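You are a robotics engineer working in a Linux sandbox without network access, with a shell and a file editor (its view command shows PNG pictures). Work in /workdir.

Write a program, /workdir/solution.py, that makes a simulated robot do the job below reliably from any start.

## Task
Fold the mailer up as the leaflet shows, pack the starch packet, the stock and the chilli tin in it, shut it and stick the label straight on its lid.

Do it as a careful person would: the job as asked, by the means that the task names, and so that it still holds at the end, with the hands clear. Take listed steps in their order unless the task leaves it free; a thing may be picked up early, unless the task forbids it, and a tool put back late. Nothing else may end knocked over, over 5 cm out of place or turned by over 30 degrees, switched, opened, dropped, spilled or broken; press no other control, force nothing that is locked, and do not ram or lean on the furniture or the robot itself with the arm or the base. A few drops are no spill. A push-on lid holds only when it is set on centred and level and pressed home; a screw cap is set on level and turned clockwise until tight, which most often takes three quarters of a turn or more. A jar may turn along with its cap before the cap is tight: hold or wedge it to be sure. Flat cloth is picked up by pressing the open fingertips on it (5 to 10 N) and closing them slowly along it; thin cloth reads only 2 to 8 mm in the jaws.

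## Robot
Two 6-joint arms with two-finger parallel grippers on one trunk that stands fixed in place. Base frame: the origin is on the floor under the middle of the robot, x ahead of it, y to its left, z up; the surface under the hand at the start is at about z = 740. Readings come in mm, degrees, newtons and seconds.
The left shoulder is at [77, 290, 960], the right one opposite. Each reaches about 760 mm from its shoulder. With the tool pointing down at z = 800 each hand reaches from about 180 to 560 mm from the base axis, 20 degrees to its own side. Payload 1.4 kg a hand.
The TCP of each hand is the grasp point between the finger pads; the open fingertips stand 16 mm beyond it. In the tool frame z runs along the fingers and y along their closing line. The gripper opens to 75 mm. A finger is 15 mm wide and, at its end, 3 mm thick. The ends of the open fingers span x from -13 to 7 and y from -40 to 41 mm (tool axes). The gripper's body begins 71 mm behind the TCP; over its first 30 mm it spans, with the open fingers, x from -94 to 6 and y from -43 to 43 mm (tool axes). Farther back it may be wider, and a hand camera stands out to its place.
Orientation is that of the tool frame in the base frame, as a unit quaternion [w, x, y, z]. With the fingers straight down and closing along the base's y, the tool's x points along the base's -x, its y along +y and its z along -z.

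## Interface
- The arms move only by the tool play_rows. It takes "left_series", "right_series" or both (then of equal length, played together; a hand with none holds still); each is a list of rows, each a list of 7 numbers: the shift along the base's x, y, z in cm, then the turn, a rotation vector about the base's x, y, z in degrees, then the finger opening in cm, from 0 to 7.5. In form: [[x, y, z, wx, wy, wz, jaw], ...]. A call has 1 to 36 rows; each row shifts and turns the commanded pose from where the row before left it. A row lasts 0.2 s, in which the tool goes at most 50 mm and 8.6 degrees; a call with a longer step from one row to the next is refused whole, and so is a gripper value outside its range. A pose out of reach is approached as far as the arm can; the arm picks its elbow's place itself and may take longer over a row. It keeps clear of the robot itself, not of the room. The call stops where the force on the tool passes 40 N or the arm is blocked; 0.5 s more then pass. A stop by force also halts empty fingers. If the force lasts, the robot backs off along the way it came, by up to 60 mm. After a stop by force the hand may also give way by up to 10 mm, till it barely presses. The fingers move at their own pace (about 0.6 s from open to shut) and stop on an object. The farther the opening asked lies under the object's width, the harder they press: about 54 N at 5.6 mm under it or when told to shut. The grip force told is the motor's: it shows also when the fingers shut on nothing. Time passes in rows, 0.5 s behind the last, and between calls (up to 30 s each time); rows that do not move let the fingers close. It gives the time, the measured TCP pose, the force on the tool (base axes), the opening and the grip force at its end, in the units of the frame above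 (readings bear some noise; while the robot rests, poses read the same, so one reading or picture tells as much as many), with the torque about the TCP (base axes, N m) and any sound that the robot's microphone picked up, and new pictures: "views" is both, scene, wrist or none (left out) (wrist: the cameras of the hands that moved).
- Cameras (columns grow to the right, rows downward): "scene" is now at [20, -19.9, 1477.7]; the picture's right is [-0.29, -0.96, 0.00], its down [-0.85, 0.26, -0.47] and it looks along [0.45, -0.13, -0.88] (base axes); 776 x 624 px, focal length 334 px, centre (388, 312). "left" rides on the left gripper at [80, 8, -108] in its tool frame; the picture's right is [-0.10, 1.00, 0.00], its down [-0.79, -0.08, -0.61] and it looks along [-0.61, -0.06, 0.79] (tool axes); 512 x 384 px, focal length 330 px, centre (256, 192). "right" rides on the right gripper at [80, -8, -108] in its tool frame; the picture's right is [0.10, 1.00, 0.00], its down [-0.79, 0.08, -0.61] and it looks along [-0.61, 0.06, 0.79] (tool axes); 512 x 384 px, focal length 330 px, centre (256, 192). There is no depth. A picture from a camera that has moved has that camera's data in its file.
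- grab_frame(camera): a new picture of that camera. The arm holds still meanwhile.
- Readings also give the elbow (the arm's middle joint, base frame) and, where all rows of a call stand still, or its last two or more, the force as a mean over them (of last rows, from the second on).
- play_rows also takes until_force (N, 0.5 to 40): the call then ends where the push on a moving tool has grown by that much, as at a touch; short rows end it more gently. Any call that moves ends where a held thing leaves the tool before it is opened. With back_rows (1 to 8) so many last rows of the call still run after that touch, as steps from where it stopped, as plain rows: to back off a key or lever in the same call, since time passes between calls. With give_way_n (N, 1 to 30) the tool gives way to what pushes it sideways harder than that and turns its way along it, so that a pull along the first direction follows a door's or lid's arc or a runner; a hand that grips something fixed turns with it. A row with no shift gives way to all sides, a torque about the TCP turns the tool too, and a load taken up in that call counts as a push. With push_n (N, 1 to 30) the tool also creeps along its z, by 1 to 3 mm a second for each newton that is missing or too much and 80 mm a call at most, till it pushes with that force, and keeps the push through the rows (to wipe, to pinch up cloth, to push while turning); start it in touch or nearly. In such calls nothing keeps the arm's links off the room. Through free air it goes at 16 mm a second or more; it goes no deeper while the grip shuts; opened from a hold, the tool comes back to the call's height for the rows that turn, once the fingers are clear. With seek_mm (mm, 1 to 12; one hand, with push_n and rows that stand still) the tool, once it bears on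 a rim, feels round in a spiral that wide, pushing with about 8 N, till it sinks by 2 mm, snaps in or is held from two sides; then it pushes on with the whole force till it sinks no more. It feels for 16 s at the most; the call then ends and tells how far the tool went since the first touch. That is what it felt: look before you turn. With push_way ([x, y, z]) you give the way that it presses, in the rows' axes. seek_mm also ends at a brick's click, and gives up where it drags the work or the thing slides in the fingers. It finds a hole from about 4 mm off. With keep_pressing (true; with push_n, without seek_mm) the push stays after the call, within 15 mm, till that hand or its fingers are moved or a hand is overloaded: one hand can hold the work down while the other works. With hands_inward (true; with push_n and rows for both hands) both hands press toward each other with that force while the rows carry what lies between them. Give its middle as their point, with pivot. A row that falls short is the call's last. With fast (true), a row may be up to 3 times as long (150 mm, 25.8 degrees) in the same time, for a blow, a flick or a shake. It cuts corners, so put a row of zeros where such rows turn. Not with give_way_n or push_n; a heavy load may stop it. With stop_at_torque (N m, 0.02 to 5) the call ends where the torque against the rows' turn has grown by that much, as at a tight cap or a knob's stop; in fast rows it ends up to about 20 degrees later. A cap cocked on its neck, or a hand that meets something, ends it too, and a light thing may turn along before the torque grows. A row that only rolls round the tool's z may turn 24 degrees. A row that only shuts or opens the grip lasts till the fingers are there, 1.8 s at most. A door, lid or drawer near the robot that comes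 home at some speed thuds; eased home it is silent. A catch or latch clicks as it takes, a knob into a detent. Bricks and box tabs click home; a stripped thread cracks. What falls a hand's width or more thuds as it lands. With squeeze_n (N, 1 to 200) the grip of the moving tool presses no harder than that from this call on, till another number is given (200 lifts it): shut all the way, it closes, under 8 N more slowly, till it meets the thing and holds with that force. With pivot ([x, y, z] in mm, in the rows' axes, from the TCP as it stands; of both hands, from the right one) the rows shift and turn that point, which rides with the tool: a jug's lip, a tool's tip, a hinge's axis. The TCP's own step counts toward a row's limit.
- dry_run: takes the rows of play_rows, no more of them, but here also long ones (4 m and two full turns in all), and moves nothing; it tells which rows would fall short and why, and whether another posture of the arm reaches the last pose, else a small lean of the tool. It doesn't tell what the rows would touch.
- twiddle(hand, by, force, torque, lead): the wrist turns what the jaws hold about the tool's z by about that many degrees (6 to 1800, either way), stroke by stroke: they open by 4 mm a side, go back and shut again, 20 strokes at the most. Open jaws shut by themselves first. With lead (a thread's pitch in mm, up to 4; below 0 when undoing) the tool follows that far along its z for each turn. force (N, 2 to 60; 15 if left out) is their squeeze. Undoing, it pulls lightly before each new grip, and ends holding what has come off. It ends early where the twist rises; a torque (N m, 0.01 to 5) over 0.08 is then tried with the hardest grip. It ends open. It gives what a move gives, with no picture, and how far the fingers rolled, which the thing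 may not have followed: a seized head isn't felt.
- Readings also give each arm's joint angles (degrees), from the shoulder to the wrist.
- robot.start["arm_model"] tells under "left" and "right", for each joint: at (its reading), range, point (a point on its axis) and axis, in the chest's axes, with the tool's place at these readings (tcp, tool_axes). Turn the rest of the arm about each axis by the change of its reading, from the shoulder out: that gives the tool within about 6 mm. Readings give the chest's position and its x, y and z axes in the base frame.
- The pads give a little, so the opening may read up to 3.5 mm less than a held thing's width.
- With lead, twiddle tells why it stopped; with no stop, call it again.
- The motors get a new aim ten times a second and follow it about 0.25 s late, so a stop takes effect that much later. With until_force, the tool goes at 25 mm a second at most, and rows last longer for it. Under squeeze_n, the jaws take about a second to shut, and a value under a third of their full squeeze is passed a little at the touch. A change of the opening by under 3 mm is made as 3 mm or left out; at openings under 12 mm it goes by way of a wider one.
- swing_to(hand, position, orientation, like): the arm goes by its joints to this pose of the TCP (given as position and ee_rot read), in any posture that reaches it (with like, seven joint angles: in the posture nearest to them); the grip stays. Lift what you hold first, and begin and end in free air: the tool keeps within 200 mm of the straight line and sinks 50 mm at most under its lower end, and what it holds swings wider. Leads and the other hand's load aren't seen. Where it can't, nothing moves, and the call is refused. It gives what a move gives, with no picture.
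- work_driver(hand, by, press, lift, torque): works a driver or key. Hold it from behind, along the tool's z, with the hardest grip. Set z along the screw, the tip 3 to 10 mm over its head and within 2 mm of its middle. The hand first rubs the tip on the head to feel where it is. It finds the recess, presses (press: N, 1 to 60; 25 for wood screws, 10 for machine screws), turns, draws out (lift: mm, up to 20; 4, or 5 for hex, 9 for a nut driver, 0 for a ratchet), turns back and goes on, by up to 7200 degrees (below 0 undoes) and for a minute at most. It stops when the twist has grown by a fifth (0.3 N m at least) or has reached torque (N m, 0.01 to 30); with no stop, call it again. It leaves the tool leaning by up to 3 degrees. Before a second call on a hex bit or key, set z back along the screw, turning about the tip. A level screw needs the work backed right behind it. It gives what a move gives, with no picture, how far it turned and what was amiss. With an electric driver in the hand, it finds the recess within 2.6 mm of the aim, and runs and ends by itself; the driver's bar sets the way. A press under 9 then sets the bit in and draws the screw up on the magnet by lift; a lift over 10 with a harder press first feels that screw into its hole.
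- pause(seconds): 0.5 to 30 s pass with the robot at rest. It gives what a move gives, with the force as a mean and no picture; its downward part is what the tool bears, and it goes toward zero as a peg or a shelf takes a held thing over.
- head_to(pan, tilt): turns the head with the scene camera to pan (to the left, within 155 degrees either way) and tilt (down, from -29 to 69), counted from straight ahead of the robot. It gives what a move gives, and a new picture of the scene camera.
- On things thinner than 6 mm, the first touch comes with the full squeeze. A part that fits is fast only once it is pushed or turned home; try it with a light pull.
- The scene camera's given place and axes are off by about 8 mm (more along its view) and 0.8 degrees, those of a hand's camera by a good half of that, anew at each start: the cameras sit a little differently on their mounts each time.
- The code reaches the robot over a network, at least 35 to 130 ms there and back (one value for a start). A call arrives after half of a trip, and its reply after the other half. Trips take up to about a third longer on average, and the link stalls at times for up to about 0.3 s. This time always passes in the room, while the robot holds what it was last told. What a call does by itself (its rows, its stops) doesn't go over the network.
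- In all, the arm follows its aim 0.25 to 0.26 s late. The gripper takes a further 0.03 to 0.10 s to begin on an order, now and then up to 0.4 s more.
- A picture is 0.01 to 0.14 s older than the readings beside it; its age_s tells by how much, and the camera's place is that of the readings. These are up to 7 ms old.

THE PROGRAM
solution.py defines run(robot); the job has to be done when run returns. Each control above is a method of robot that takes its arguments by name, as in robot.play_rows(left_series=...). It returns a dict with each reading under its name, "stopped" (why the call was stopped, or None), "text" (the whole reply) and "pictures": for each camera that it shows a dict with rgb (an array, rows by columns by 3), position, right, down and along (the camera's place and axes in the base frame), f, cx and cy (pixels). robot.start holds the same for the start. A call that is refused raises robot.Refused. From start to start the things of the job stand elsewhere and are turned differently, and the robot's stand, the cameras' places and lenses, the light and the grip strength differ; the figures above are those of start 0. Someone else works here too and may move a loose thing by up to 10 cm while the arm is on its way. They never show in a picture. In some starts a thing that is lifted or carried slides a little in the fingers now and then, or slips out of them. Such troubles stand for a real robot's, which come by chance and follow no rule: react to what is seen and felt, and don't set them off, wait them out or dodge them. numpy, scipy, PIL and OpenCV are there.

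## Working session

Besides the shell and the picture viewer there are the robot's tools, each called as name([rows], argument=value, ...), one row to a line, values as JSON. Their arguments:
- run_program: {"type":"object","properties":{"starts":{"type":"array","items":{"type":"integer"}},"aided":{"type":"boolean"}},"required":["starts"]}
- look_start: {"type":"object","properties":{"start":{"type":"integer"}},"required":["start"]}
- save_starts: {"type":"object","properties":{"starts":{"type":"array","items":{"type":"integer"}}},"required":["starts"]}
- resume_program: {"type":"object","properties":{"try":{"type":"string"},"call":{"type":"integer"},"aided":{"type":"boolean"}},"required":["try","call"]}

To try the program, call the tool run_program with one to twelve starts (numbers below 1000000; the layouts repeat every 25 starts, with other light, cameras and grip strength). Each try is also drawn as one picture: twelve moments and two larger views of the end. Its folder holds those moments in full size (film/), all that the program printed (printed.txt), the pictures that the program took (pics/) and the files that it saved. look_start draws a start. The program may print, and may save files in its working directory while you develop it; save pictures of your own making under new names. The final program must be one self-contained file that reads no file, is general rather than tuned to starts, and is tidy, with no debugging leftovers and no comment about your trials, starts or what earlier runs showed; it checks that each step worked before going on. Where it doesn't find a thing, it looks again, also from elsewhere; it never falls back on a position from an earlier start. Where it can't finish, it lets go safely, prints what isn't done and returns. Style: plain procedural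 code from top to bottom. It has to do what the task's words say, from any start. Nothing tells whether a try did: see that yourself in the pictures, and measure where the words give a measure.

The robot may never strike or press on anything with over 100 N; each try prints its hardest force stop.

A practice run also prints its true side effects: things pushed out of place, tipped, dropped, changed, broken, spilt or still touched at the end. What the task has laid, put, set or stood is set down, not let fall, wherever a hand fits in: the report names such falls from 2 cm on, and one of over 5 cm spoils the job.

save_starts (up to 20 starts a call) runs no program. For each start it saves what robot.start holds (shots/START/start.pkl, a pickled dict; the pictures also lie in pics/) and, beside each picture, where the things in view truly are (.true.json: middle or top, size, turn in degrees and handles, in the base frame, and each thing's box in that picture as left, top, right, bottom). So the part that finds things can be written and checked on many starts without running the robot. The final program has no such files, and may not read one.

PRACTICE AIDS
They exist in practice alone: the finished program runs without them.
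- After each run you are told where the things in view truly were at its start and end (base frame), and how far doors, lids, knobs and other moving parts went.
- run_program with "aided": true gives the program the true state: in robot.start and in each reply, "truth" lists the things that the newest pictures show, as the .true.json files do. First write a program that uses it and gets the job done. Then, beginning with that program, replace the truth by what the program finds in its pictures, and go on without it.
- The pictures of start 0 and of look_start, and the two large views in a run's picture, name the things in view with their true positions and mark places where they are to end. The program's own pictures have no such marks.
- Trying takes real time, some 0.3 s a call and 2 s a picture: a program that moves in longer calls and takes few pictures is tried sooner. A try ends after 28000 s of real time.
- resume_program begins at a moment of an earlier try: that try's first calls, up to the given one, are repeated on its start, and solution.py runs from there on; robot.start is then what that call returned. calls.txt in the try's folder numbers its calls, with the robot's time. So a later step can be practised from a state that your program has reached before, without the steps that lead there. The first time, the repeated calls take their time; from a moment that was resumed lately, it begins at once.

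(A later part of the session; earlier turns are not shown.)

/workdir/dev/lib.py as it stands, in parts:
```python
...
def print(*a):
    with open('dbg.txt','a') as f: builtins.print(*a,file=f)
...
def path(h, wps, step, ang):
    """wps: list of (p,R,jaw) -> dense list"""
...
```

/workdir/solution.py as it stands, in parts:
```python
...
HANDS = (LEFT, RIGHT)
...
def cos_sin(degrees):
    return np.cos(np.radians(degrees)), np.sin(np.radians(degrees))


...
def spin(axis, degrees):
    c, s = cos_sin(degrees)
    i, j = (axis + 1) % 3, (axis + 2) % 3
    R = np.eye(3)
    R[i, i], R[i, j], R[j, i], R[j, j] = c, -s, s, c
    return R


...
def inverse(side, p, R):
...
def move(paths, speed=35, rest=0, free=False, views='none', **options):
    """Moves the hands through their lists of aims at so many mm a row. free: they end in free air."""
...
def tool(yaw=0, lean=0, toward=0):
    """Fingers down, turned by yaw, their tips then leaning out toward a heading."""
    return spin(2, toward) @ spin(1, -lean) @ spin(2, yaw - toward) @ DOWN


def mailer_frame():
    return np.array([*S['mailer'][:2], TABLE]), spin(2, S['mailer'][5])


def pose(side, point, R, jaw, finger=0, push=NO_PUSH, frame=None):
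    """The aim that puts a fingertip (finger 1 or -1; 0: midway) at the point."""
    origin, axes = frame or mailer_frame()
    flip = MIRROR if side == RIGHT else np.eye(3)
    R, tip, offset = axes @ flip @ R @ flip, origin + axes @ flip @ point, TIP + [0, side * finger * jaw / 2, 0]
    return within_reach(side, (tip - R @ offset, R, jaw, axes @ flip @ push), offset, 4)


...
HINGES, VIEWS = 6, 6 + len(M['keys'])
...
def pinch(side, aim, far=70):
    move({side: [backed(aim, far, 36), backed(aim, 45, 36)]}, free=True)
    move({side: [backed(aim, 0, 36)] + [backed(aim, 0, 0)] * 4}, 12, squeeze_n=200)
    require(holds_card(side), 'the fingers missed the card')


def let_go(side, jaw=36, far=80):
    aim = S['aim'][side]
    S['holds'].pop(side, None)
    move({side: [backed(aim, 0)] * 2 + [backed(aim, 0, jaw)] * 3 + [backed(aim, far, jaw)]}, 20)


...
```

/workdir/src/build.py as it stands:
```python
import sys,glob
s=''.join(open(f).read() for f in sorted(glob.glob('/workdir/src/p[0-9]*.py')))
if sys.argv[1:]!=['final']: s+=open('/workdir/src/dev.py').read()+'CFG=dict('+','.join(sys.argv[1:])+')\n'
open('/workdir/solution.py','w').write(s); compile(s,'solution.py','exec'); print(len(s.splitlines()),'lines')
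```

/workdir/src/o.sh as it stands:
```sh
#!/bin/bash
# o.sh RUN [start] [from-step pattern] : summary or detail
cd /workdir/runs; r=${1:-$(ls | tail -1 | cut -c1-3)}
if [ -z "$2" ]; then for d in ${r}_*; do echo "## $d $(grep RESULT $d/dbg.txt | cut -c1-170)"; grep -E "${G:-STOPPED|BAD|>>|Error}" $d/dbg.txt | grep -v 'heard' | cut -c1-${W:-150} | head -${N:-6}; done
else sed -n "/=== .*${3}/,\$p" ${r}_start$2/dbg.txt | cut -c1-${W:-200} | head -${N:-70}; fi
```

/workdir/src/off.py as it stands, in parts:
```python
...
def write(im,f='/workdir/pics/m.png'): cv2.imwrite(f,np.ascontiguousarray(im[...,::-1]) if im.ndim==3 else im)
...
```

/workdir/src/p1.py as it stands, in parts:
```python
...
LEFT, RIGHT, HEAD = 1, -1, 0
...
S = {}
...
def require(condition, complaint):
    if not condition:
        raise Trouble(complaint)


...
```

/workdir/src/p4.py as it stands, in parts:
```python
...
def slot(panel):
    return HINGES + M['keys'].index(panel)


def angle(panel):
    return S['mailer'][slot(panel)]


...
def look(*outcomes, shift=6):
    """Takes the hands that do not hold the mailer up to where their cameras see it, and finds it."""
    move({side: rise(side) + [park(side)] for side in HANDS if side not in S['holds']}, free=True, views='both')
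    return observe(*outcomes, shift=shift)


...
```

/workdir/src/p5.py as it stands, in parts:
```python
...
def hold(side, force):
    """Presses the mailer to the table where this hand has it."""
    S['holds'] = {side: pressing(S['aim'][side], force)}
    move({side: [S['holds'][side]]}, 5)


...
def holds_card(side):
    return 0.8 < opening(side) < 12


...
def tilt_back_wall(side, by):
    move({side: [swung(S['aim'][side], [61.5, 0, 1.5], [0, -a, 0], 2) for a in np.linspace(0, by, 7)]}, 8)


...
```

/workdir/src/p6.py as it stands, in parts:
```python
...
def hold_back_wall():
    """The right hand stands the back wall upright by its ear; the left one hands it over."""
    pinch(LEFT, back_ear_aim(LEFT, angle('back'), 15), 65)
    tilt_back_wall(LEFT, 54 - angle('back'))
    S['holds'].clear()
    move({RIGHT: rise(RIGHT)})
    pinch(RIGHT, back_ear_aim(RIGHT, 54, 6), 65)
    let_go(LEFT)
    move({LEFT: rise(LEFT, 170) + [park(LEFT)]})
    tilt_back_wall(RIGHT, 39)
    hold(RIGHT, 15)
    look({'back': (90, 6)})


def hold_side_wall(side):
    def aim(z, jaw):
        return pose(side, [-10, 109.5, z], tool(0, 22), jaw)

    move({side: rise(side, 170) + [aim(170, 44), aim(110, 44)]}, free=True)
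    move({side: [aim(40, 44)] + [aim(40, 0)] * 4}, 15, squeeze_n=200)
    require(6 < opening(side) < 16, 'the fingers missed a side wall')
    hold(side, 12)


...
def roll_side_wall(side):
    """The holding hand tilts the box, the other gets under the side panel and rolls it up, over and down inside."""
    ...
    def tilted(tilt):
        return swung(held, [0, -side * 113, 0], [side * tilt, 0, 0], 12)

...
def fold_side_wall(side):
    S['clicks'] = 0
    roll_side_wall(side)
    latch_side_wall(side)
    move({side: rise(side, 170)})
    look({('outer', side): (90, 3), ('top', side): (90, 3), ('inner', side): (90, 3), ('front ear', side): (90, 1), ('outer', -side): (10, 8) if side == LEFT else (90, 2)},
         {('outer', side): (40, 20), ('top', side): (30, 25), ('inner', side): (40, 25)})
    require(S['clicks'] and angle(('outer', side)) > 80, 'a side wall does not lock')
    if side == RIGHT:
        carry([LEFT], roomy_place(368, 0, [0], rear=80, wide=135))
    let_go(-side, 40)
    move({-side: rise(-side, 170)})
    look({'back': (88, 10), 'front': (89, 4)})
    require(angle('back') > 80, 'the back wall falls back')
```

```bash
cd /workdir; N=75 src/o.sh 061 7 "left side" | cut -c1-150
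```

```text
=== fold the left side wall: call 109 t=292.3
#110 fold_side_wall/roll_side_wall:950 L[-56 228 178]e[-1 0 -2]F[-2 0 -1]w50 R[28 -118 33]e[-4 -2 -2]F[-5 -2 18]w2.1 M[2 -15 -1]t30 RO=30
#111 fold_side_wall/roll_side_wall:951 L[2 314 122]e[-1 0 -1]F[0 0 1]w64 M[4 -13 -2]t30
#112 fold_side_wall/roll_side_wall:953 L[2 230 122]e[2 0 1]F[1 1 0]w64 M[6 -13 -3]t30 RBE=87
#113 fold_side_wall/roll_side_wall:955 L[2 184 71]e[0 0 1]F[0 1 0]w64 R[28 -113 37]e[-3 0 -3]F[-3 -2 13]w2.1 M[7 4 -3] LO=61 LT=5 LI=5 RO=14
#114 fold_side_wall/roll_side_wall:956 L[1 175 73]e[12 33 -9]F[1 16 2]w63 R[27 -108 37]e[4 -17 -3]F[0 -8 16]w2.4 M[17 -18 -5] LO=66 LT=1 LI=0
#115 fold_side_wall/roll_side_wall:957 L[-9 213 71]e[5 70 -3]F[-2 14 4]w59 R[28 -104 38]e[10 -39 -2]F[3 -11 15]w3.1 M[20 -44 -5] LO=35 LT=20 LI=47 RBE
#116 fold_side_wall/roll_side_wall:958 L[6 142 32]e[-1 18 -1]F[2 -1 2]w35 M[10 -27 -1] LFE=99 LO=20 LT=25 LI=139
#117 fold_side_wall/roll_side_wall:959 L[5 139 20]e[-2 7 -4]F[1 1 2]w0.0 M[10 -27 -1] LFE=92 LO=13 LI=149
#118 fold_side_wall/latch_side_wall:967 L[6 156 13]e[-1 17 -1]F[-2 1 3]w18 M[10 -27 -1] LO=4 LI=154
#119 fold_side_wall/latch_side_wall:970 L[1 160 6]e[-9 23 -9]F[0 -2 13]w18 M[10 -25 -1] LO=-0
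#120 fold_side_wall/latch_side_wall:970 L[-2 160 4]e[-14 23 -13]F[0 -2 18]w18 M[10 -25 -1]
#121 fold_side_wall/latch_side_wall:970 L[-4 162 3]e[-16 25 -14]F[-2 -5 17]w18 M[10 -25 -1]
#122 fold_side_wall/latch_side_wall:970 L[-3 156 4]e[-16 19 -14]F[-3 1 21]w17 M[10 -25 -1]
#123 fold_side_wall/latch_side_wall:970 L[-6 161 1]e[-20 25 -17]F[-1 -4 23]w18 M[10 -24 -1]
#124 fold_side_wall/latch_side_wall:970 L[-8 159 -2]e[-23 23 -21]F[0 -1 24]w18 M[10 -24 -1]
#125 fold_side_wall/latch_side_wall:970 L[5 156 10]e[-10 21 -10]F[-1 2 3]w18 R[30 -106 44]e[11 -19 3]F[-1 0 2]w2.1 M[13 -24 0]t1
   STOPPED stopped in row 5 (left hand): the arm was blocked; the commanded pose is now the measured one
   >> left hand out of reach, approached as far as the arm can row 4 (row 4: the arm would meet the robot's body; short by 9.0 mm and 2.0 degrees)

#126 <module>:74 L[5 157 9]e[-2 0 -1]F[-1 1 3]w18 R[30 -105 42]e[-2 1 -1]F[-1 -1 1]w2.1 M[11 -24 0]
RESULT FAILED fold the left side wall: Trouble('stopped in row 5 (left hand): the arm was blocked; the commanded pose is now the measured one')
```

```bash
cd /workdir; python3 - <<'E'
import re
p=open('src/p6.py').read()
p=p.replace('''    tilt_back_wall(RIGHT, 39)
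    hold(RIGHT, 15)
    look({'back': (90, 6)})
''','''    tilt_back_wall(RIGHT, 33)
    hold(RIGHT, 12)
    look({'back': (85, 6), 'lid': (-1, 2)})
    require(holds_card(RIGHT) and angle('back') > 70, 'the back wall does not come upright')


def set_back_wall(wall):
    tilt_back_wall(RIGHT, wall - angle('back'))
    hold(RIGHT, 12)
    S['mailer'][slot('back')] = wall
''')
p=p.replace('''    S['clicks'] = 0
    roll_side_wall(side)
''','''    S['clicks'] = 0
    if side == LEFT:
        set_back_wall(84)
    roll_side_wall(side)
    if side == LEFT:
        set_back_wall(91)
''')
open('src/p6.py','w').write(p)
E
python3 src/build.py "first='stand the back wall upright'"
```

```text
1123 lines
```

resume_program(try="059_start7", call=98, aided=true)

```text
start 7: the program ran to its end; ended at 331 s after 26 calls; force stops 0; side effects: kit box front is still touched; kit box right back ear is still touched; kit box right dust is still touched; picture: runs/062_start7/film.png
truly, at the start (base frame, mm): mailer middle [407.0, 20.0, 741.0], turned -102.0 degrees; starch packet middle [406.0, 382.0, 754.0], turned -80.0 degrees; mailer inside top [410.0, 19.0, 743.0], turned -102.0 degrees; stock middle [495.0, 393.0, 754.0], turned -80.0 degrees; chilli tin middle [316.0, 370.0, 754.0], turned -83.0 degrees; label middle [415.0, -372.0, 815.0], turned -76.0 degrees; mailer left front ear middle [341.0, 175.0, 741.0], turned to -0.0 degrees (shut 90.0, open 0.0); label feeder middle [450.0, -363.0, 777.0], turned -76.0 degrees; mailer left wall top middle [447.0, 205.0, 741.0], turned to 0.0 degrees (shut 90.0, open 0.0); mailer left inner wall middle [455.0, 244.0, 741.0], turned to 0.0 degrees (shut 90.0, open 0.0); mailer left outer wall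 middle [439.0, 166.0, 741.0], turned to 0.0 degrees (shut 90.0, open 0.0); white goods tray middle [403.0, 381.0, 747.0], turned -83.0 degrees; mailer right inner wall middle [358.0, -204.0, 741.0], turned to 0.0 degrees (shut 90.0, open 0.0); mailer front wall middle [311.0, 41.0, 741.0], turned to 0.0 degrees (shut 90.0, open 0.0); mailer right wall top middle [366.0, -166.0, 741.0], turned to 0.0 degrees (shut 90.0, open 0.0); mailer left back ear middle [530.0, 134.0, 741.0], turned to 0.0 degrees (shut 90.0, open 0.0)
truly, at the end (base frame, mm): mailer middle [501.0, 19.0, 742.0], turned -130.0 degrees; starch packet middle [406.0, 382.0, 754.0], turned -80.0 degrees; mailer inside top [504.0, 16.0, 744.0], turned -130.0 degrees; chilli tin middle [316.0, 370.0, 754.0], turned -83.0 degrees; label middle [415.0, -372.0, 815.0], turned -76.0 degrees; mailer right back ear middle [448.0, -103.0, 777.0], turned to 50.3 degrees (shut 90.0, open 0.0); mailer right outer wall middle [404.0, -96.0, 743.0], turned to 0.8 degrees (shut 90.0, open 0.0); mailer front wall middle [449.0, 63.0, 777.0], turned to 79.6 degrees (shut 90.0, open 0.0); mailer right front ear middle [397.0, -40.0, 781.0], turned to 86.1 degrees (shut 90.0, open 0.0); mailer right wall top middle [378.0, -126.0, 743.0], turned to -0.0 degrees (shut 90.0, open 0.0); mailer left front ear middle [542.0, 131.0, 781.0], turned to 85.6 degrees (shut 90.0, open 0.0); mailer right lid wing middle [466.0, -121.0, 876.0], turned to -6.1 degrees (shut 90.0, open 0.0); mailer right inner wall middle [353.0, -156.0, 744.0], turned to 0.0 degrees (shut 90.0, open 0.0); mailer left back ear middle [596.0, 82.0, 777.0], turned to 90.4 degrees (shut 90.0, open 0.0); mailer back wall middle [546.0, -20.0, 780.0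], turned to 92.2 degrees (shut 90.0, open 0.0); mailer left outer wall middle [598.0, 133.0, 742.0], turned to 0.2 degrees (shut 90.0, open 0.0)
truly, parts that move: mailer left front ear turns from 90 (shut) to 0 (open) degrees: -0 at the start, -0 to 85.7 on the way, 85.6 at the end; mailer left wall top turns from 90 (shut) to 0 (open) degrees: 0 at the start, -0.1 to 0 on the way, -0.1 at the end; mailer left inner wall turns from 90 (shut) to 0 (open) degrees: 0 at the start, 0 to 0.1 on the way, 0.1 at the end; mailer left outer wall turns from 90 (shut) to 0 (open) degrees: 0 at the start, 0 to 0.2 on the way, 0.2 at the end; mailer right inner wall turns from 90 (shut) to 0 (open) degrees: 0 at the start, 0 to 0 on the way, 0 at the end; mailer front wall turns from 90 (shut) to 0 (open) degrees: 0 at the start, 0 to 92.1 on the way, 79.6 at the end; mailer right wall top turns from 90 (shut) to 0 (open) degrees: 0 at the start, 0 to 0.1 on the way, -0 at the end; mailer left back ear turns from 90 (shut) to 0 (open) degrees: 0 at the start, 0 to 90.7 on the way, 90.4 at the end
FAILED fold the left side wall: Trouble('stopped in row 7 (left hand): the arm was blocked; the commanded pose is now the measured one')
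```

```bash
cd /workdir; N=75 src/o.sh 062 7 "left side" | sed -E 's/fold_side_wall.//' | cut -c1-150
```

```text
=== fold the left side wall: call 109 t=291.9
#110 set_back_wall/tilt_back_wall:829 R[39 -110 45]e[-2 0 2]F[-2 -1 2]w2.1 M[0 1 -1]
#111 set_back_wall/hold:699 R[36 -110 42]e[-4 0 -1]F[-2 -1 13]w2.1 M[0 1 -1]
#112 roll_side_wall:957 L[-82 217 179]e[-1 0 -1]F[-1 0 -2]w50 R[36 -120 36]e[-5 -1 -2]F[-2 -2 14]w2.1 M[9 -10 -6]t30 BW=82 RBE=85 RO=30
#113 roll_side_wall:958 L[-114 276 122]e[-1 -2 -1]F[-1 -2 2]w64 R[42 -128 36]e[-3 -1 -3]F[-2 -3 15]w2.1 M[37 2 -19]t28 BW=76 RBE=73
#114 roll_side_wall:960 L[-89 196 122]e[1 1 2]F[2 1 -1]w64 M[38 3 -20]t28
#115 roll_side_wall:962 L[-82 150 71]e[-1 -2 2]F[0 0 2]w64 R[35 -120 41]e[-3 1 -2]F[-5 -3 15]w2.1 M[44 16 -20] BW=85 RO=12
#116 roll_side_wall:963 L[-63 87 81]e[-3 -6 -1]F[0 1 1]w64 M[44 16 -20] FW=88
#117 roll_side_wall:964 L[-62 74 62]e[-11 4 -12]F[-3 1 1]w61 M[44 16 -20]
#118 roll_side_wall:965 L[-57 67 63]e[19 17 30]F[-6 0 18]w36 R[36 -123 41]e[0 1 -2]F[-3 -2 14]w2.1 M[64 16 -28] FW=92 RBE=65 RO=6
#119 roll_side_wall:966 L[-56 64 62]e[34 15 38]F[-6 2 15]w30 M[72 17 -31] RBE=62 RW=-3
#120 set_back_wall/tilt_back_wall:829 L[-60 61 63]e[40 18 39]F[-1 1 11]w26 R[35 -127 43]e[1 -1 3]F[2 0 4]w2.1 M[77 12 -35] BW=92 RBE=56 RO=2
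#121 set_back_wall/hold:699 R[33 -127 39]e[-1 -3 -1]F[1 1 16]w2.1 M[77 11 -35]
#122 latch_side_wall:974 L[-61 65 63]e[45 19 49]F[-4 -4 13]w26 R[35 -128 39]e[-1 -3 -1]F[0 0 14]w2.1 M[79 11 -37]
#123 latch_side_wall:977 L[-68 61 71]e[50 25 55]F[1 0 1]w18 R[35 -128 45]e[4 0 5]F[1 -1 1]w2.1 M[92 8 -40]t2 FW=84 RW=-6
   STOPPED stopped in row 7 (left hand): the arm was blocked; the commanded pose is now the measured one

#124 <module>:74 L[-73 59 69]e[-2 -2 -2]F[0 0 1]w17 R[36 -128 44]e[0 -2 -1]F[-1 0 1]w2.1 M[92 6 -41]t1 FW=80 RBE=50
RESULT FAILED fold the left side wall: Trouble('stopped in row 7 (left hand): the arm was blocked; the commanded pose is now the measured one')
```

```bash
cd /workdir; python3 - <<'E'
import re
p=open('src/p6.py').read()
a=p.index("def set_back_wall"); b=p.index("def hold_side_wall")
p=p[:a]+'''def lid_frame(lean=None):
    """The mailer's frame, turned about the lid's crease by as much as the lid leans forward from upright."""
    (origin, axes), (c, s) = mailer_frame(), cos_sin(angle('back'))
    R = axes @ spin(1, 90 - angle('back') - angle('lid') if lean is None else -lean)
    return origin + axes @ [61.5 + 73 * c, 0, 1.5 + 73 * s] - R @ [61.5, 0, 74.5], R


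def ease_wing(side):
    """Bends a lid wing back a little, so that the inner wall passes it."""
    def aim(wing):
        return pose(side, [61.5, 102, 140] + spin(2, wing) @ [0, 38, 0], spin(2, wing) @ tool(90, 55, -90), 0, frame=lid_frame())

    pinch(side, aim(angle(('wing', side))))
    move({side: [aim(wing) for wing in (-15, -32, -32, -14)]}, 8)
    let_go(side)
    S['mailer'][slot(('wing', side))] = -13


'''+p[b:]
p=p.replace("tilt_back_wall(RIGHT, 33)\n    hold(RIGHT, 12)\n    look({'back': (85, 6)","tilt_back_wall(RIGHT, 39)\n    hold(RIGHT, 15)\n    look({'back': (90, 4)")
p=p.replace('''    if side == LEFT:
        set_back_wall(84)
''','''    if angle(('wing', side)) > -6:
        ease_wing(side)
''').replace('''    if side == LEFT:
        set_back_wall(91)
''','')
p=p.replace("[side * tilt, 0, 0], 12)","[side * tilt, 0, 0], 15)")
open('src/p6.py','w').write(p)
E
python3 src/build.py "first='stand the back wall upright'"; python3 - <<'E'
import sys; sys.path.insert(0,'/workdir')
from solution import *
S.update(errors=np.zeros((3,12)),mailer=np.zeros(VIEWS)); S['mailer'][slot('back')]=90
for c in ((405,-115),(361,-130),(385,75),(405,0)):
  S['mailer'][:3]=[*c,740]
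  for side in HANDS:
    print(c,side,*[inverse(side,*pose(side,[61.5,102,140]+spin(2,w)@[0,38,0],spin(2,w)@tool(90,55,-90),0,frame=lid_frame())[:2]).round() for w in (0,-32)])
E
```

```text
1133 lines
(405, -115) 1 [ 14.  40.  99.  22.  37. 113.] [15. 72. 32. 83. 42. 63.]
(405, -115) -1 [-18.  52.  77.  75.  39.  61.] [-12.  60.  52.  84.  48.  27.]
(361, -130) 1 [ 18.  33. 113.  11.  39. 119.] [17. 68. 45. 84. 39. 66.]
(361, -130) -1 [-22.  46.  89.  73.  41.  55.] [-15.  54.  65.  84.  50.  24.]
(385, 75) 1 [-13.  44.  91.  63.  37.  68.] [-7. 58. 57. 84. 48. 33.]
(385, 75) -1 [  9.  36. 105.  26.  36. 105.] [11. 66. 45. 84. 42. 57.]
(405, 0) 1 [-2. 42. 94. 47. 35. 86.] [ 2. 64. 47. 84. 45. 45.]
(405, 0) -1 [-2. 42. 94. 47. 35. 86.] [ 2. 64. 47. 84. 45. 45.]
```

```bash
cd /workdir && ls && wc -l src/*.py && cat src/p1.py
```

```text
dev
pics
runs
shots
solution.py
src
start0
    4 src/build.py
   85 src/dev.py
   21 src/m.py
   30 src/off.py
  234 src/p1.py
   63 src/p2.py
  266 src/p3.py
  124 src/p4.py
  212 src/p5.py
  110 src/p6.py
   38 src/p9.py
 1187 total
"""Folds the mailer, packs it, shuts it and labels it.

Lengths are in mm, angles in degrees, forces in N. The mailer's frame has its origin on the table under the middle
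of the base, u toward the lid, v to the left and z up. Hand poses are written for the left hand in that frame and are
mirrored for the right one. An aim is (TCP, tool axes, jaw opening, force that the fingertips are to exert).
"""
import re

import cv2
import numpy as np
from scipy.optimize import least_squares
from scipy.spatial.transform import Rotation

LEFT, RIGHT, HEAD = 1, -1, 0
HANDS = (LEFT, RIGHT)
NAME = {LEFT: 'left', RIGHT: 'right', HEAD: 'scene'}
TABLE = 740.0
UP = np.array([0.0, 0, 1])
NO_PUSH = np.zeros(3)
S = {}


class Trouble(Exception):
    """A step did not go as planned."""


def require(condition, complaint):
    if not condition:
        raise Trouble(complaint)


# ---------------------------------------------------------------- arms

DOWN = np.diag([-1.0, 1.0, -1.0])
MIRROR = np.diag([1.0, -1.0, 1.0])
TIP = np.array([2.0, 0, 16])
LINKS = np.array([[20.1, 0, 0], [0, 0, 263.8], [-60.1, 0, 244.9], [0, 0, 73.8], [0, 0, 0], [43.9, 0, 166.3]])
LOWEST = np.array([-146.0, -86, 16, -88, 4, -118])
HIGHEST = np.array([171.0, 116, 173, 88, 176, 118])
STIFFNESS = np.array([80.0, 72, 65, 13, 13, 10])  # N m per radian
DEAD_BAND = np.array([0.18, 0.62, 0.4, 0.25, 0.3, 0.3])


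def cos_sin(degrees):
    return np.cos(np.radians(degrees)), np.sin(np.radians(degrees))


def turn(vector):
    return Rotation.from_rotvec(vector, degrees=True).as_matrix()


def turn_of(R):
    return Rotation.from_matrix(R).as_rotvec(degrees=True)


def spin(axis, degrees):
    c, s = cos_sin(degrees)
    i, j = (axis + 1) % 3, (axis + 2) % 3
    R = np.eye(3)
    R[i, i], R[i, j], R[j, i], R[j, j] = c, -s, s, c
    return R


def forward(side, q):
    """TCP and tool axes at these joint angles, with a point on each joint's axis and that axis."""
    p, R, points, axes = np.array([60.0, side * 300, 959.8]), np.eye(3), [], []
    for angle, axis, sign, link in zip(q - [0, 0, 0, 0, 90, 0], (2, 1, 1, 1, 0, 2), (-side, 1, 1, 1, -side, -side), LINKS):
        points.append(p)
        axes.append(sign * R[:, axis])
        R = R @ spin(axis, sign * angle)
        p = p + R @ link
    return p, R, np.array(points), np.array(axes)


def inverse(side, p, R):
    wrist = p - R @ LINKS[5] - [60, side * 300, 959.8]
    heading = np.degrees(np.arctan2(wrist[1], wrist[0]))
    local = spin(2, -heading) @ R
    pitch = np.degrees(np.arctan2(local[0, 2], local[2, 2])) % 360
    swing = np.degrees(np.arcsin(np.clip(local[1, 2], -1, 1)))
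    rest = spin(0, swing) @ spin(1, -pitch) @ local
    roll = np.degrees(np.arctan2(rest[1, 0], rest[0, 0]))
    c, s = cos_sin(pitch)
    out, up = np.hypot(wrist[0], wrist[1]) - 20.1 - 73.8 * s, wrist[2] - 73.8 * c
    upper, lower = 263.8, np.hypot(60.1, 244.9)
    bend = np.arccos(np.clip((out ** 2 + up ** 2 - upper ** 2 - lower ** 2) / (2 * upper * lower), -1, 1))
    shoulder = np.degrees(np.arctan2(out, up) - np.arctan2(lower * np.sin(bend), upper + lower * np.cos(bend)))
    elbow = np.degrees(bend + np.arctan2(60.1, 244.9))
    return np.array([-side * heading, shoulder, elbow, pitch - shoulder - elbow, 90 + side * swing, -side * roll])


def read_pose(side):
    w, x, y, z = S['reply'][NAME[side] + '_ee_rot']
    return np.array(S['reply'][NAME[side] + '_position'], float), Rotation.from_quat([x, y, z, w]).as_matrix()


def opening(side):
    return S['reply'][NAME[side] + '_width']


def joints_for(side, aim):
    """The joint readings at which the hand is truly at the aim."""
    return inverse(side, *aim[:2]) - S['errors'][side][:6]


def measured(side):
    return forward(side, inverse(side, *read_pose(side)) + S['errors'][side][:6])[:2]


def leeway(side, aim):
    """Degrees left to the nearest joint limit."""
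    q = joints_for(side, aim)
    return min((q - LOWEST).min(), (HIGHEST - q).min())


def within_reach(side, aim, offset=TIP, margin=1):
    """The aim, leaned forward about its fingertip as far as elbow and wrist need it."""
    R, tip, axis = aim[1], aim[0] + aim[1] @ offset, mailer_frame()[1][:, 1]
    for _ in range(30):
        q = joints_for(side, (tip - R @ offset, R))
        excess = max(LOWEST[2] + 3 * margin - q[2], q[3] + margin - HIGHEST[3])
        if excess <= 0:
            break
        R = turn(-min(2, 0.3 + excess / 3) * axis) @ R
    return tip - R @ offset, R, *aim[2:]


def tip_error(side):
    (p, R), aim = measured(side), S['aim'][side]
    return p + R @ TIP - aim[0] - aim[1] @ TIP


def rebase(side, jaw):
    S['command'][side] = read_pose(side)
    S['aim'][side] = (*measured(side), jaw, NO_PUSH)
    S['lead'][side] = np.zeros(6)


def trim(side):
    """In free air, takes what the hand lacks of its aim into the next command."""
    (p, R), wanted, command = read_pose(side), forward(side, joints_for(side, S['aim'][side])), S['command'][side]
    S['command'][side] = command[0] + p - wanted[0], R @ wanted[1].T @ command[1]


def between(start, aims, speed):
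    dense = []
    for aim in aims:
        (p, R, jaw, push), rotation = start, turn_of(aim[1] @ start[1].T)
        count = np.ceil(max(np.linalg.norm(aim[0] - p) / speed, np.linalg.norm(rotation) / min(7.0, 1 + speed / 2),
                            np.linalg.norm(aim[3] - push) / max(2.0, speed / 5), 1e-3))
        for share in np.arange(1, count + 1) / count:
            dense.append((p + share * (aim[0] - p), turn(share * rotation) @ R, jaw + share * (aim[2] - jaw), push + share * (aim[3] - push)))
        start = aim
    return dense


def row_to(side, aim):
    """The next row; it leads the soft joints by their dead band and by what the push bends them."""
    aim = within_reach(side, aim)
    q = joints_for(side, aim)
    S['lead'][side] = np.clip(S['lead'][side] + 2 * (q - joints_for(side, S['aim'][side])), -DEAD_BAND, DEAD_BAND)
    p, R, points, axes = forward(side, q)
    torque = np.cross(axes, (p + R @ TIP - points) / 1000) @ aim[3]
    p, R = forward(side, np.clip(q + S['lead'][side] + np.degrees(torque / STIFFNESS), LOWEST, HIGHEST))[:2]
    shift, rotation = p - S['command'][side][0], turn_of(R @ S['command'][side][1].T)
    shift, rotation = shift / max(1, np.linalg.norm(shift) / 49), rotation / max(1, np.linalg.norm(rotation) / 8.5)
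    S['command'][side] = S['command'][side][0] + shift, turn(rotation) @ S['command'][side][1]
    S['aim'][side] = aim
    return [*map(float, shift / 10), *map(float, rotation), float(np.clip(aim[2] / 10, 0, 7.5))]


def move(paths, speed=35, rest=0, free=False, views='none', **options):
    """Moves the hands through their lists of aims at so many mm a row. free: they end in free air."""
    dense = {side: between(S['aim'][side], aims, speed) for side, aims in paths.items()}
    done, count = 0, max(map(len, dense.values())) + rest
    while done < count:
        batch = range(done, min(count, done + 36))
        rows = {NAME[side] + '_series': [row_to(side, aims[min(i, len(aims) - 1)]) for i in batch] for side, aims in dense.items()}
        reply = S['reply'] = S['robot'].play_rows(**rows, **options, views=views if batch.stop == count else 'none')
        S['clicks'] += str(reply.get('heard')).count('click')
        done, stopped = batch.stop, reply['stopped'] or ''
        if 'left the tool' in stopped:  # card also jumps in the jaws; the callers check what they hold
            done = batch.start + int(re.search(r'\d+', stopped).group())
            count = max(count, done + 2)
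            for side in HANDS:
                S['command'][side] = read_pose(side)
                dense.setdefault(side, [S['aim'][side]])
        elif stopped or any('out of reach' in key for key in reply):
            for side in HANDS if stopped else paths:
                rebase(side, 0 if S['aim'][side][2] == 0 and reply[NAME[side] + '_finger_force'] > 5 else opening(side))
            raise Trouble(stopped or 'a pose is out of reach')
    for side in paths if free else ():
        trim(side)


def tool(yaw=0, lean=0, toward=0):
    """Fingers down, turned by yaw, their tips then leaning out toward a heading."""
    return spin(2, toward) @ spin(1, -lean) @ spin(2, yaw - toward) @ DOWN


def mailer_frame():
    return np.array([*S['mailer'][:2], TABLE]), spin(2, S['mailer'][5])


def pose(side, point, R, jaw, finger=0, push=NO_PUSH, frame=None):
    """The aim that puts a fingertip (finger 1 or -1; 0: midway) at the point."""
    origin, axes = frame or mailer_frame()
    flip = MIRROR if side == RIGHT else np.eye(3)
    R, tip, offset = axes @ flip @ R @ flip, origin + axes @ flip @ point, TIP + [0, side * finger * jaw / 2, 0]
    return within_reach(side, (tip - R @ offset, R, jaw, axes @ flip @ push), offset, 4)


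def pressing(aim, force):
    return (*aim[:3], -force * UP)


def backed(aim, distance, jaw=None):
    return aim[0] - distance * aim[1][:, 2], aim[1], aim[2] if jaw is None else jaw, NO_PUSH


def raised(aim, height):
    return aim[0] + height * UP, aim[1], aim[2], NO_PUSH


def swung(aim, point, vector, force=0):
    """The aim turned about a point; point and rotation vector are in the mailer's frame."""
    origin, axes = mailer_frame()
    centre, R = origin + axes @ point, turn(axes @ vector)
    return centre + R @ (aim[0] - centre), R @ aim[1], aim[2], -force * UP


def rise(side, height=130):
    aim = S['aim'][side]
    return [raised(aim, 0), raised(aim, max(0, TABLE + height - aim[0][2]))]
```

```bash
cd /workdir && cat src/p2.py src/p4.py
```

```text
# ---------------------------------------------------------------- the mailer's panels

# name, parent, outline of the left half on the flat blank (u toward the lid, v to the left); the first point lies on the crease
MIDDLE = [('base', None, [(-61.5, 113), (61.5, 113)]),
          ('front', 'base', [(-61.5, 110), (-134, 110)]),
          ('back', 'base', [(61.5, 110), (134.5, 110)]),
          ('lid', 'back', [(134.5, 102), (254.5, 102)]),
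          ('tuck', 'lid', [(254.5, 98), (300, 98), (314, 91), (320.5, 75)])]
SIDES = [('front ear', 'front', [(-63.5, 110), (-63.5, 167.5), (-115, 167.5), (-126, 152), (-130, 134), (-130, 110)]),
         ('back ear', 'back', [(63.5, 110), (63.5, 167.5), (115, 167.5), (126, 152), (130, 134), (130, 110)]),
         ('outer', 'base', [(-61.5, 113), (-61.5, 186), (61.5, 186), (61.5, 113)]),
         ('top', 'outer', [(-58, 186), (-58, 193), (58, 193), (58, 186)]),
         ('inner', 'top', [(-58, 193), (-55.5, 262.5), (55.5, 262.5), (58, 193)]),
         ('wing', 'lid', [(136, 102), (139.5, 120), (150, 136), (167, 153), (186, 166.5), (224, 166.5), (246, 102)])]


def build_model():
    keys, parents, pivots, axes, outlines = [], [], [], [], []
    for name, parent, half in MIDDLE:
        keys.append(name)
        parents.append(parent)
        pivots.append([half[0][0], 0, 0])
        axes.append([0, -np.sign(half[0][0]), 0])
        outlines.append(np.array(half + [(u, -v) for u, v in half[::-1]]))
    for side in HANDS:
        for name, parent, outline in SIDES:
            keys.append((name, side))
            parents.append(parent if parent in keys else (parent, side))
            pivots.append([0, side * outline[0][1], 0])
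            axes.append([side, 0, 0])
            outlines.append(np.array(outline) * [1, side])
    parents = [-1] + [keys.index(parent) for parent in parents[1:]]
    chart = np.full((700, 700), -1, np.int16)
    carries = np.eye(len(keys), dtype=bool)
    for k, outline in enumerate(outlines):
        cv2.fillPoly(chart, [np.round(outline[:, ::-1] + 350).astype(np.int32)], k)
        carries[k] |= carries[max(parents[k], 0)]
    edges = []
    for k, outline in enumerate(outlines):
        for a, b in zip(outline, np.roll(outline, -1, 0)):
            length = np.linalg.norm(b - a)
            along, count = (b - a) / length, int(length / 9)
            out = np.array([along[1], -along[0]]) * np.sign((a - outline.mean(0)) @ [along[1], -along[0]])
            for share in (np.arange(count) + 0.5) / max(count, 1):
                point = a + share * (b - a)
                beyond = chart[tuple(np.round(point + 1.4 * out + 350).astype(int))]
                edges.append([*point, 0, *along, 0, *out, 0, k, beyond < 0 or (beyond != parents[k] and parents[beyond] != k)])
    edges = np.array(edges, float)
    return dict(keys=keys, parents=parents, pivots=np.array(pivots, float), axes=np.array(axes, float), chart=chart, carries=carries, outlines=outlines,
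                points=edges[:, :3], along=edges[:, 3:6], out=edges[:, 6:9], panel=edges[:, 9].astype(int), cut=edges[:, 10] > 0)


M = build_model()


def panel_frames(origin, axes, angles):
    turns, shifts = [axes], [origin + 1.5 * axes[:, 2]]
    for parent, pivot, R in zip(M['parents'][1:], M['pivots'][1:], turn(M['axes'][1:] * angles[1:, None])):
        turns.append(turns[parent] @ R)
        shifts.append(shifts[parent] + turns[parent] @ pivot - turns[-1] @ pivot)
    return np.array(turns), np.array(shifts)


# ---------------------------------------------------------------- keeping track of the mailer

NUDGE = {HEAD: [1.5, 1.5, 2.5, 0.15, 0.15, 0.15], LEFT: [1.5, 1.5, 1.5, 0.45, 0.45, 0.45], RIGHT: [1.5, 1.5, 1.5, 0.45, 0.45, 0.45]}


def slot(panel):
    return HINGES + M['keys'].index(panel)


def angle(panel):
    return S['mailer'][slot(panel)]


def scan_crease(views, x, mean, spread, entry):
    """x with the best angle for one crease."""
    trials = [x + (value - x[entry]) * np.eye(len(x))[entry] for value in mean[entry] + np.arange(-2.5, 2.51, 6 / spread[entry]) * spread[entry]]
    return max(trials, key=lambda trial: agreement(views, trial, 'broad') - 0.5 * ((trial[entry] - mean[entry]) / spread[entry]) ** 2)


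def fit_mailer(views, start, shift, expect):
    """Fits the mailer from a place that is right to about shift; expect gives (angle, spread) for the creases that moved."""
    mean = np.r_[start[:2], TABLE, 0, 0, start[5:VIEWS], np.zeros(6 * len(views))]
    spread = np.concatenate([[shift, shift, 0.5, 0.4, 0.4, shift / 3], np.full(VIEWS - HINGES, 2.5), *[NUDGE[view['camera']] for view in views]])
    spread[HINGES] = 1e-3
    for panel, (value, width) in expect.items():
        mean[slot(panel)], spread[slot(panel)] = value, width
    x = best_fit(views, search(views, mean, np.minimum(spread, 20), 5000, 4), mean, spread)[0]
    for entry in HINGES + np.nonzero(spread[HINGES:VIEWS] > 9)[0]:
        x = scan_crease(views, x, mean, spread, entry)
    return refine(views, x, mean, spread, (2, 1.5, 1.2, 1))[0]


def observe(*outcomes, shift=6):
    """Finds the mailer in the newest pictures, in the one of these outcomes that fits best. Returns how far it has moved."""
    views, outcomes = [edge_view(view) for view in fresh_views()], outcomes or [{}]

    def best(starts, shift):
        return max((fit_mailer(views, start, shift, expect) for start in starts for expect in outcomes), key=lambda x: agreement(views, x))

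    x = best([S['mailer']], shift)
    if supported_share(views, x) < 0.58:
        centre = np.r_[S['mailer'][:6], x[HINGES:VIEWS], np.zeros(6 * len(views))]
        x = best([x] + sweep_table(views, centre, (126, 126), np.arange(-36, 37, 3), 2), 6)
        require(supported_share(views, x) > 0.45, 'the mailer is not to be seen')
    moved = np.linalg.norm(x[:2] - S['mailer'][:2])
    S['mailer'] = x[:VIEWS]
    return moved


def park(side):
    return pose(side, [-50, 215, 180], tool(0, 10, -90), 50)


def look(*outcomes, shift=6):
    """Takes the hands that do not hold the mailer up to where their cameras see it, and finds it."""
    move({side: rise(side) + [park(side)] for side in HANDS if side not in S['holds']}, free=True, views='both')
    return observe(*outcomes, shift=shift)


def find_blank():
    """Finds the flat blank in the head's picture."""
    for tilt in (60, 52, 66):
        S['reply'] = S['robot'].head_to(pan=0, tilt=tilt)
        view = fresh_views()[0]
        columns, rows = project(view, np.mgrid[320:600:8, -150:150:8, TABLE:TABLE + 1].reshape(3, -1).T).astype(int).T
        S['warm'][HEAD] = np.median(tones(view['rgb'])[1][rows, columns])
        views, spread = [edge_view(view)], np.r_[40, 40, 0.01, 0.01, 0.01, 8, np.full(VIEWS - HINGES, 0.01), ERROR_SPREAD[HEAD, 6:]]
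        guesses = sweep_table(views, np.r_[380, 0, TABLE, np.zeros(VIEWS + 3)], (140, 270), np.arange(-80, 81, 2.5), 4)
        x = max((refine(views, guess, guess, spread)[0] for guess in guesses), key=lambda x: agreement(views, x))
        if supported_share(views, x) > 0.55:
            S['mailer'] = x[:VIEWS]
            return view
    raise Trouble('the blank is not to be seen')


def calibrate(scene):
    """Shows the flat blank to each hand's camera from several sides to learn where the hands truly are."""
    sights, tips = [sight_blank(scene, ERROR_SPREAD[HEAD, 6:])], {side: [] for side in HANDS}
    frame = np.array([np.clip(S['mailer'][0], 360, 410), np.clip(S['mailer'][1], -110, 110), TABLE]), np.eye(3)
    stations = [([0, 140, 170], tool(0, 10)), ([-40, 130, 115], tool(80, 8, -90)), ([0, 160, 135], spin(0, -50) @ tool(0, 22)),
                ([0, 160, 130], tool(-90, 45, -90)), ([-50, 175, 105], tool(-90, 35)), ([-20, 175, 110], tool(0, 15, -60))]
    for count, (point, R) in enumerate(stations):
        move({side: [pose(side, point, R, 75, frame=frame)] for side in HANDS}, rest=1, free=True, views='wrist')
        for view in fresh_views():
            S['warm'].setdefault(view['camera'], np.percentile(tones(view['rgb'])[1], 70))
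            sights.append(sight_blank(view, np.repeat([7, 2] if count else [13, 3], 3)))
            pixels = fingertips(view)
            if pixels is not None:
                tips[view['camera']].append((view, pixels))
        sights = [sight for sight in sights if sight]
        solve_errors(sights, tips)
    return all(sum(sight['view']['camera'] == side for sight in sights) >= 4 for side in HANDS)


def map_room(scene):
    """Distance to the nearest other thing for each 4 mm cell of the table; below zero inside one."""
    scene['position'], scene['axes'] = true_camera(scene, S['errors'][HEAD])
    cells = np.moveaxis(np.mgrid[0:1000:4, -700:700:4, TABLE:TABLE + 1][..., 0], 0, -1)
    taken = cv2.remap(foreign_mask(scene['rgb'], S['warm'][HEAD]), project(scene, cells).astype(np.float32), None, cv2.INTER_NEAREST)
    taken[:76] = 0
    S['room'] = 4 * (cv2.distanceTransform(1 - taken, cv2.DIST_L2, 5) - cv2.distanceTransform(taken, cv2.DIST_L2, 5))


def roomy_place(x, y, yaws, rear=320, wide=270):
    """The place (x, y, yaw) near (x, y) where the mailer, reaching so far to the rear and the sides, is clear of other things."""
    places = np.stack(np.meshgrid(np.arange(320, 460, 5), np.arange(-200, 201, 5), yaws), -1).reshape(-1, 3)
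    u, v = np.clip(M['points'][M['cut']][::3, :2], [-wide, -wide], [rear, wide]).T
    c, s = cos_sin(places[:, 2:])
    rows, columns = (places[:, :1] + c * u - s * v) / 4, (places[:, 1:2] + s * u + c * v + 700) / 4
    clear = S['room'][rows.astype(int), columns.astype(int)].min(1)
    cost = 40 * np.maximum(0, 20 - clear) ** 2 + (places[:, 0] - x) ** 2 + 0.6 * (places[:, 1] - y) ** 2 + 25 * places[:, 2] ** 2
    return places[cost.argmin()].astype(float)


def survey():
    table = np.array([0, 0, TABLE]), np.eye(3)
    move({side: rise(side, 230) + [pose(side, [290, 420, 250], tool(0, 10), 75, frame=table)] for side in HANDS}, free=True)
    S['errors'][:] = 0
    scene = find_blank()
    require(calibrate(scene), "the hands' cameras do not find the blank")
    require(look() < 6, 'the blank has been moved')
    map_room(scene)
```

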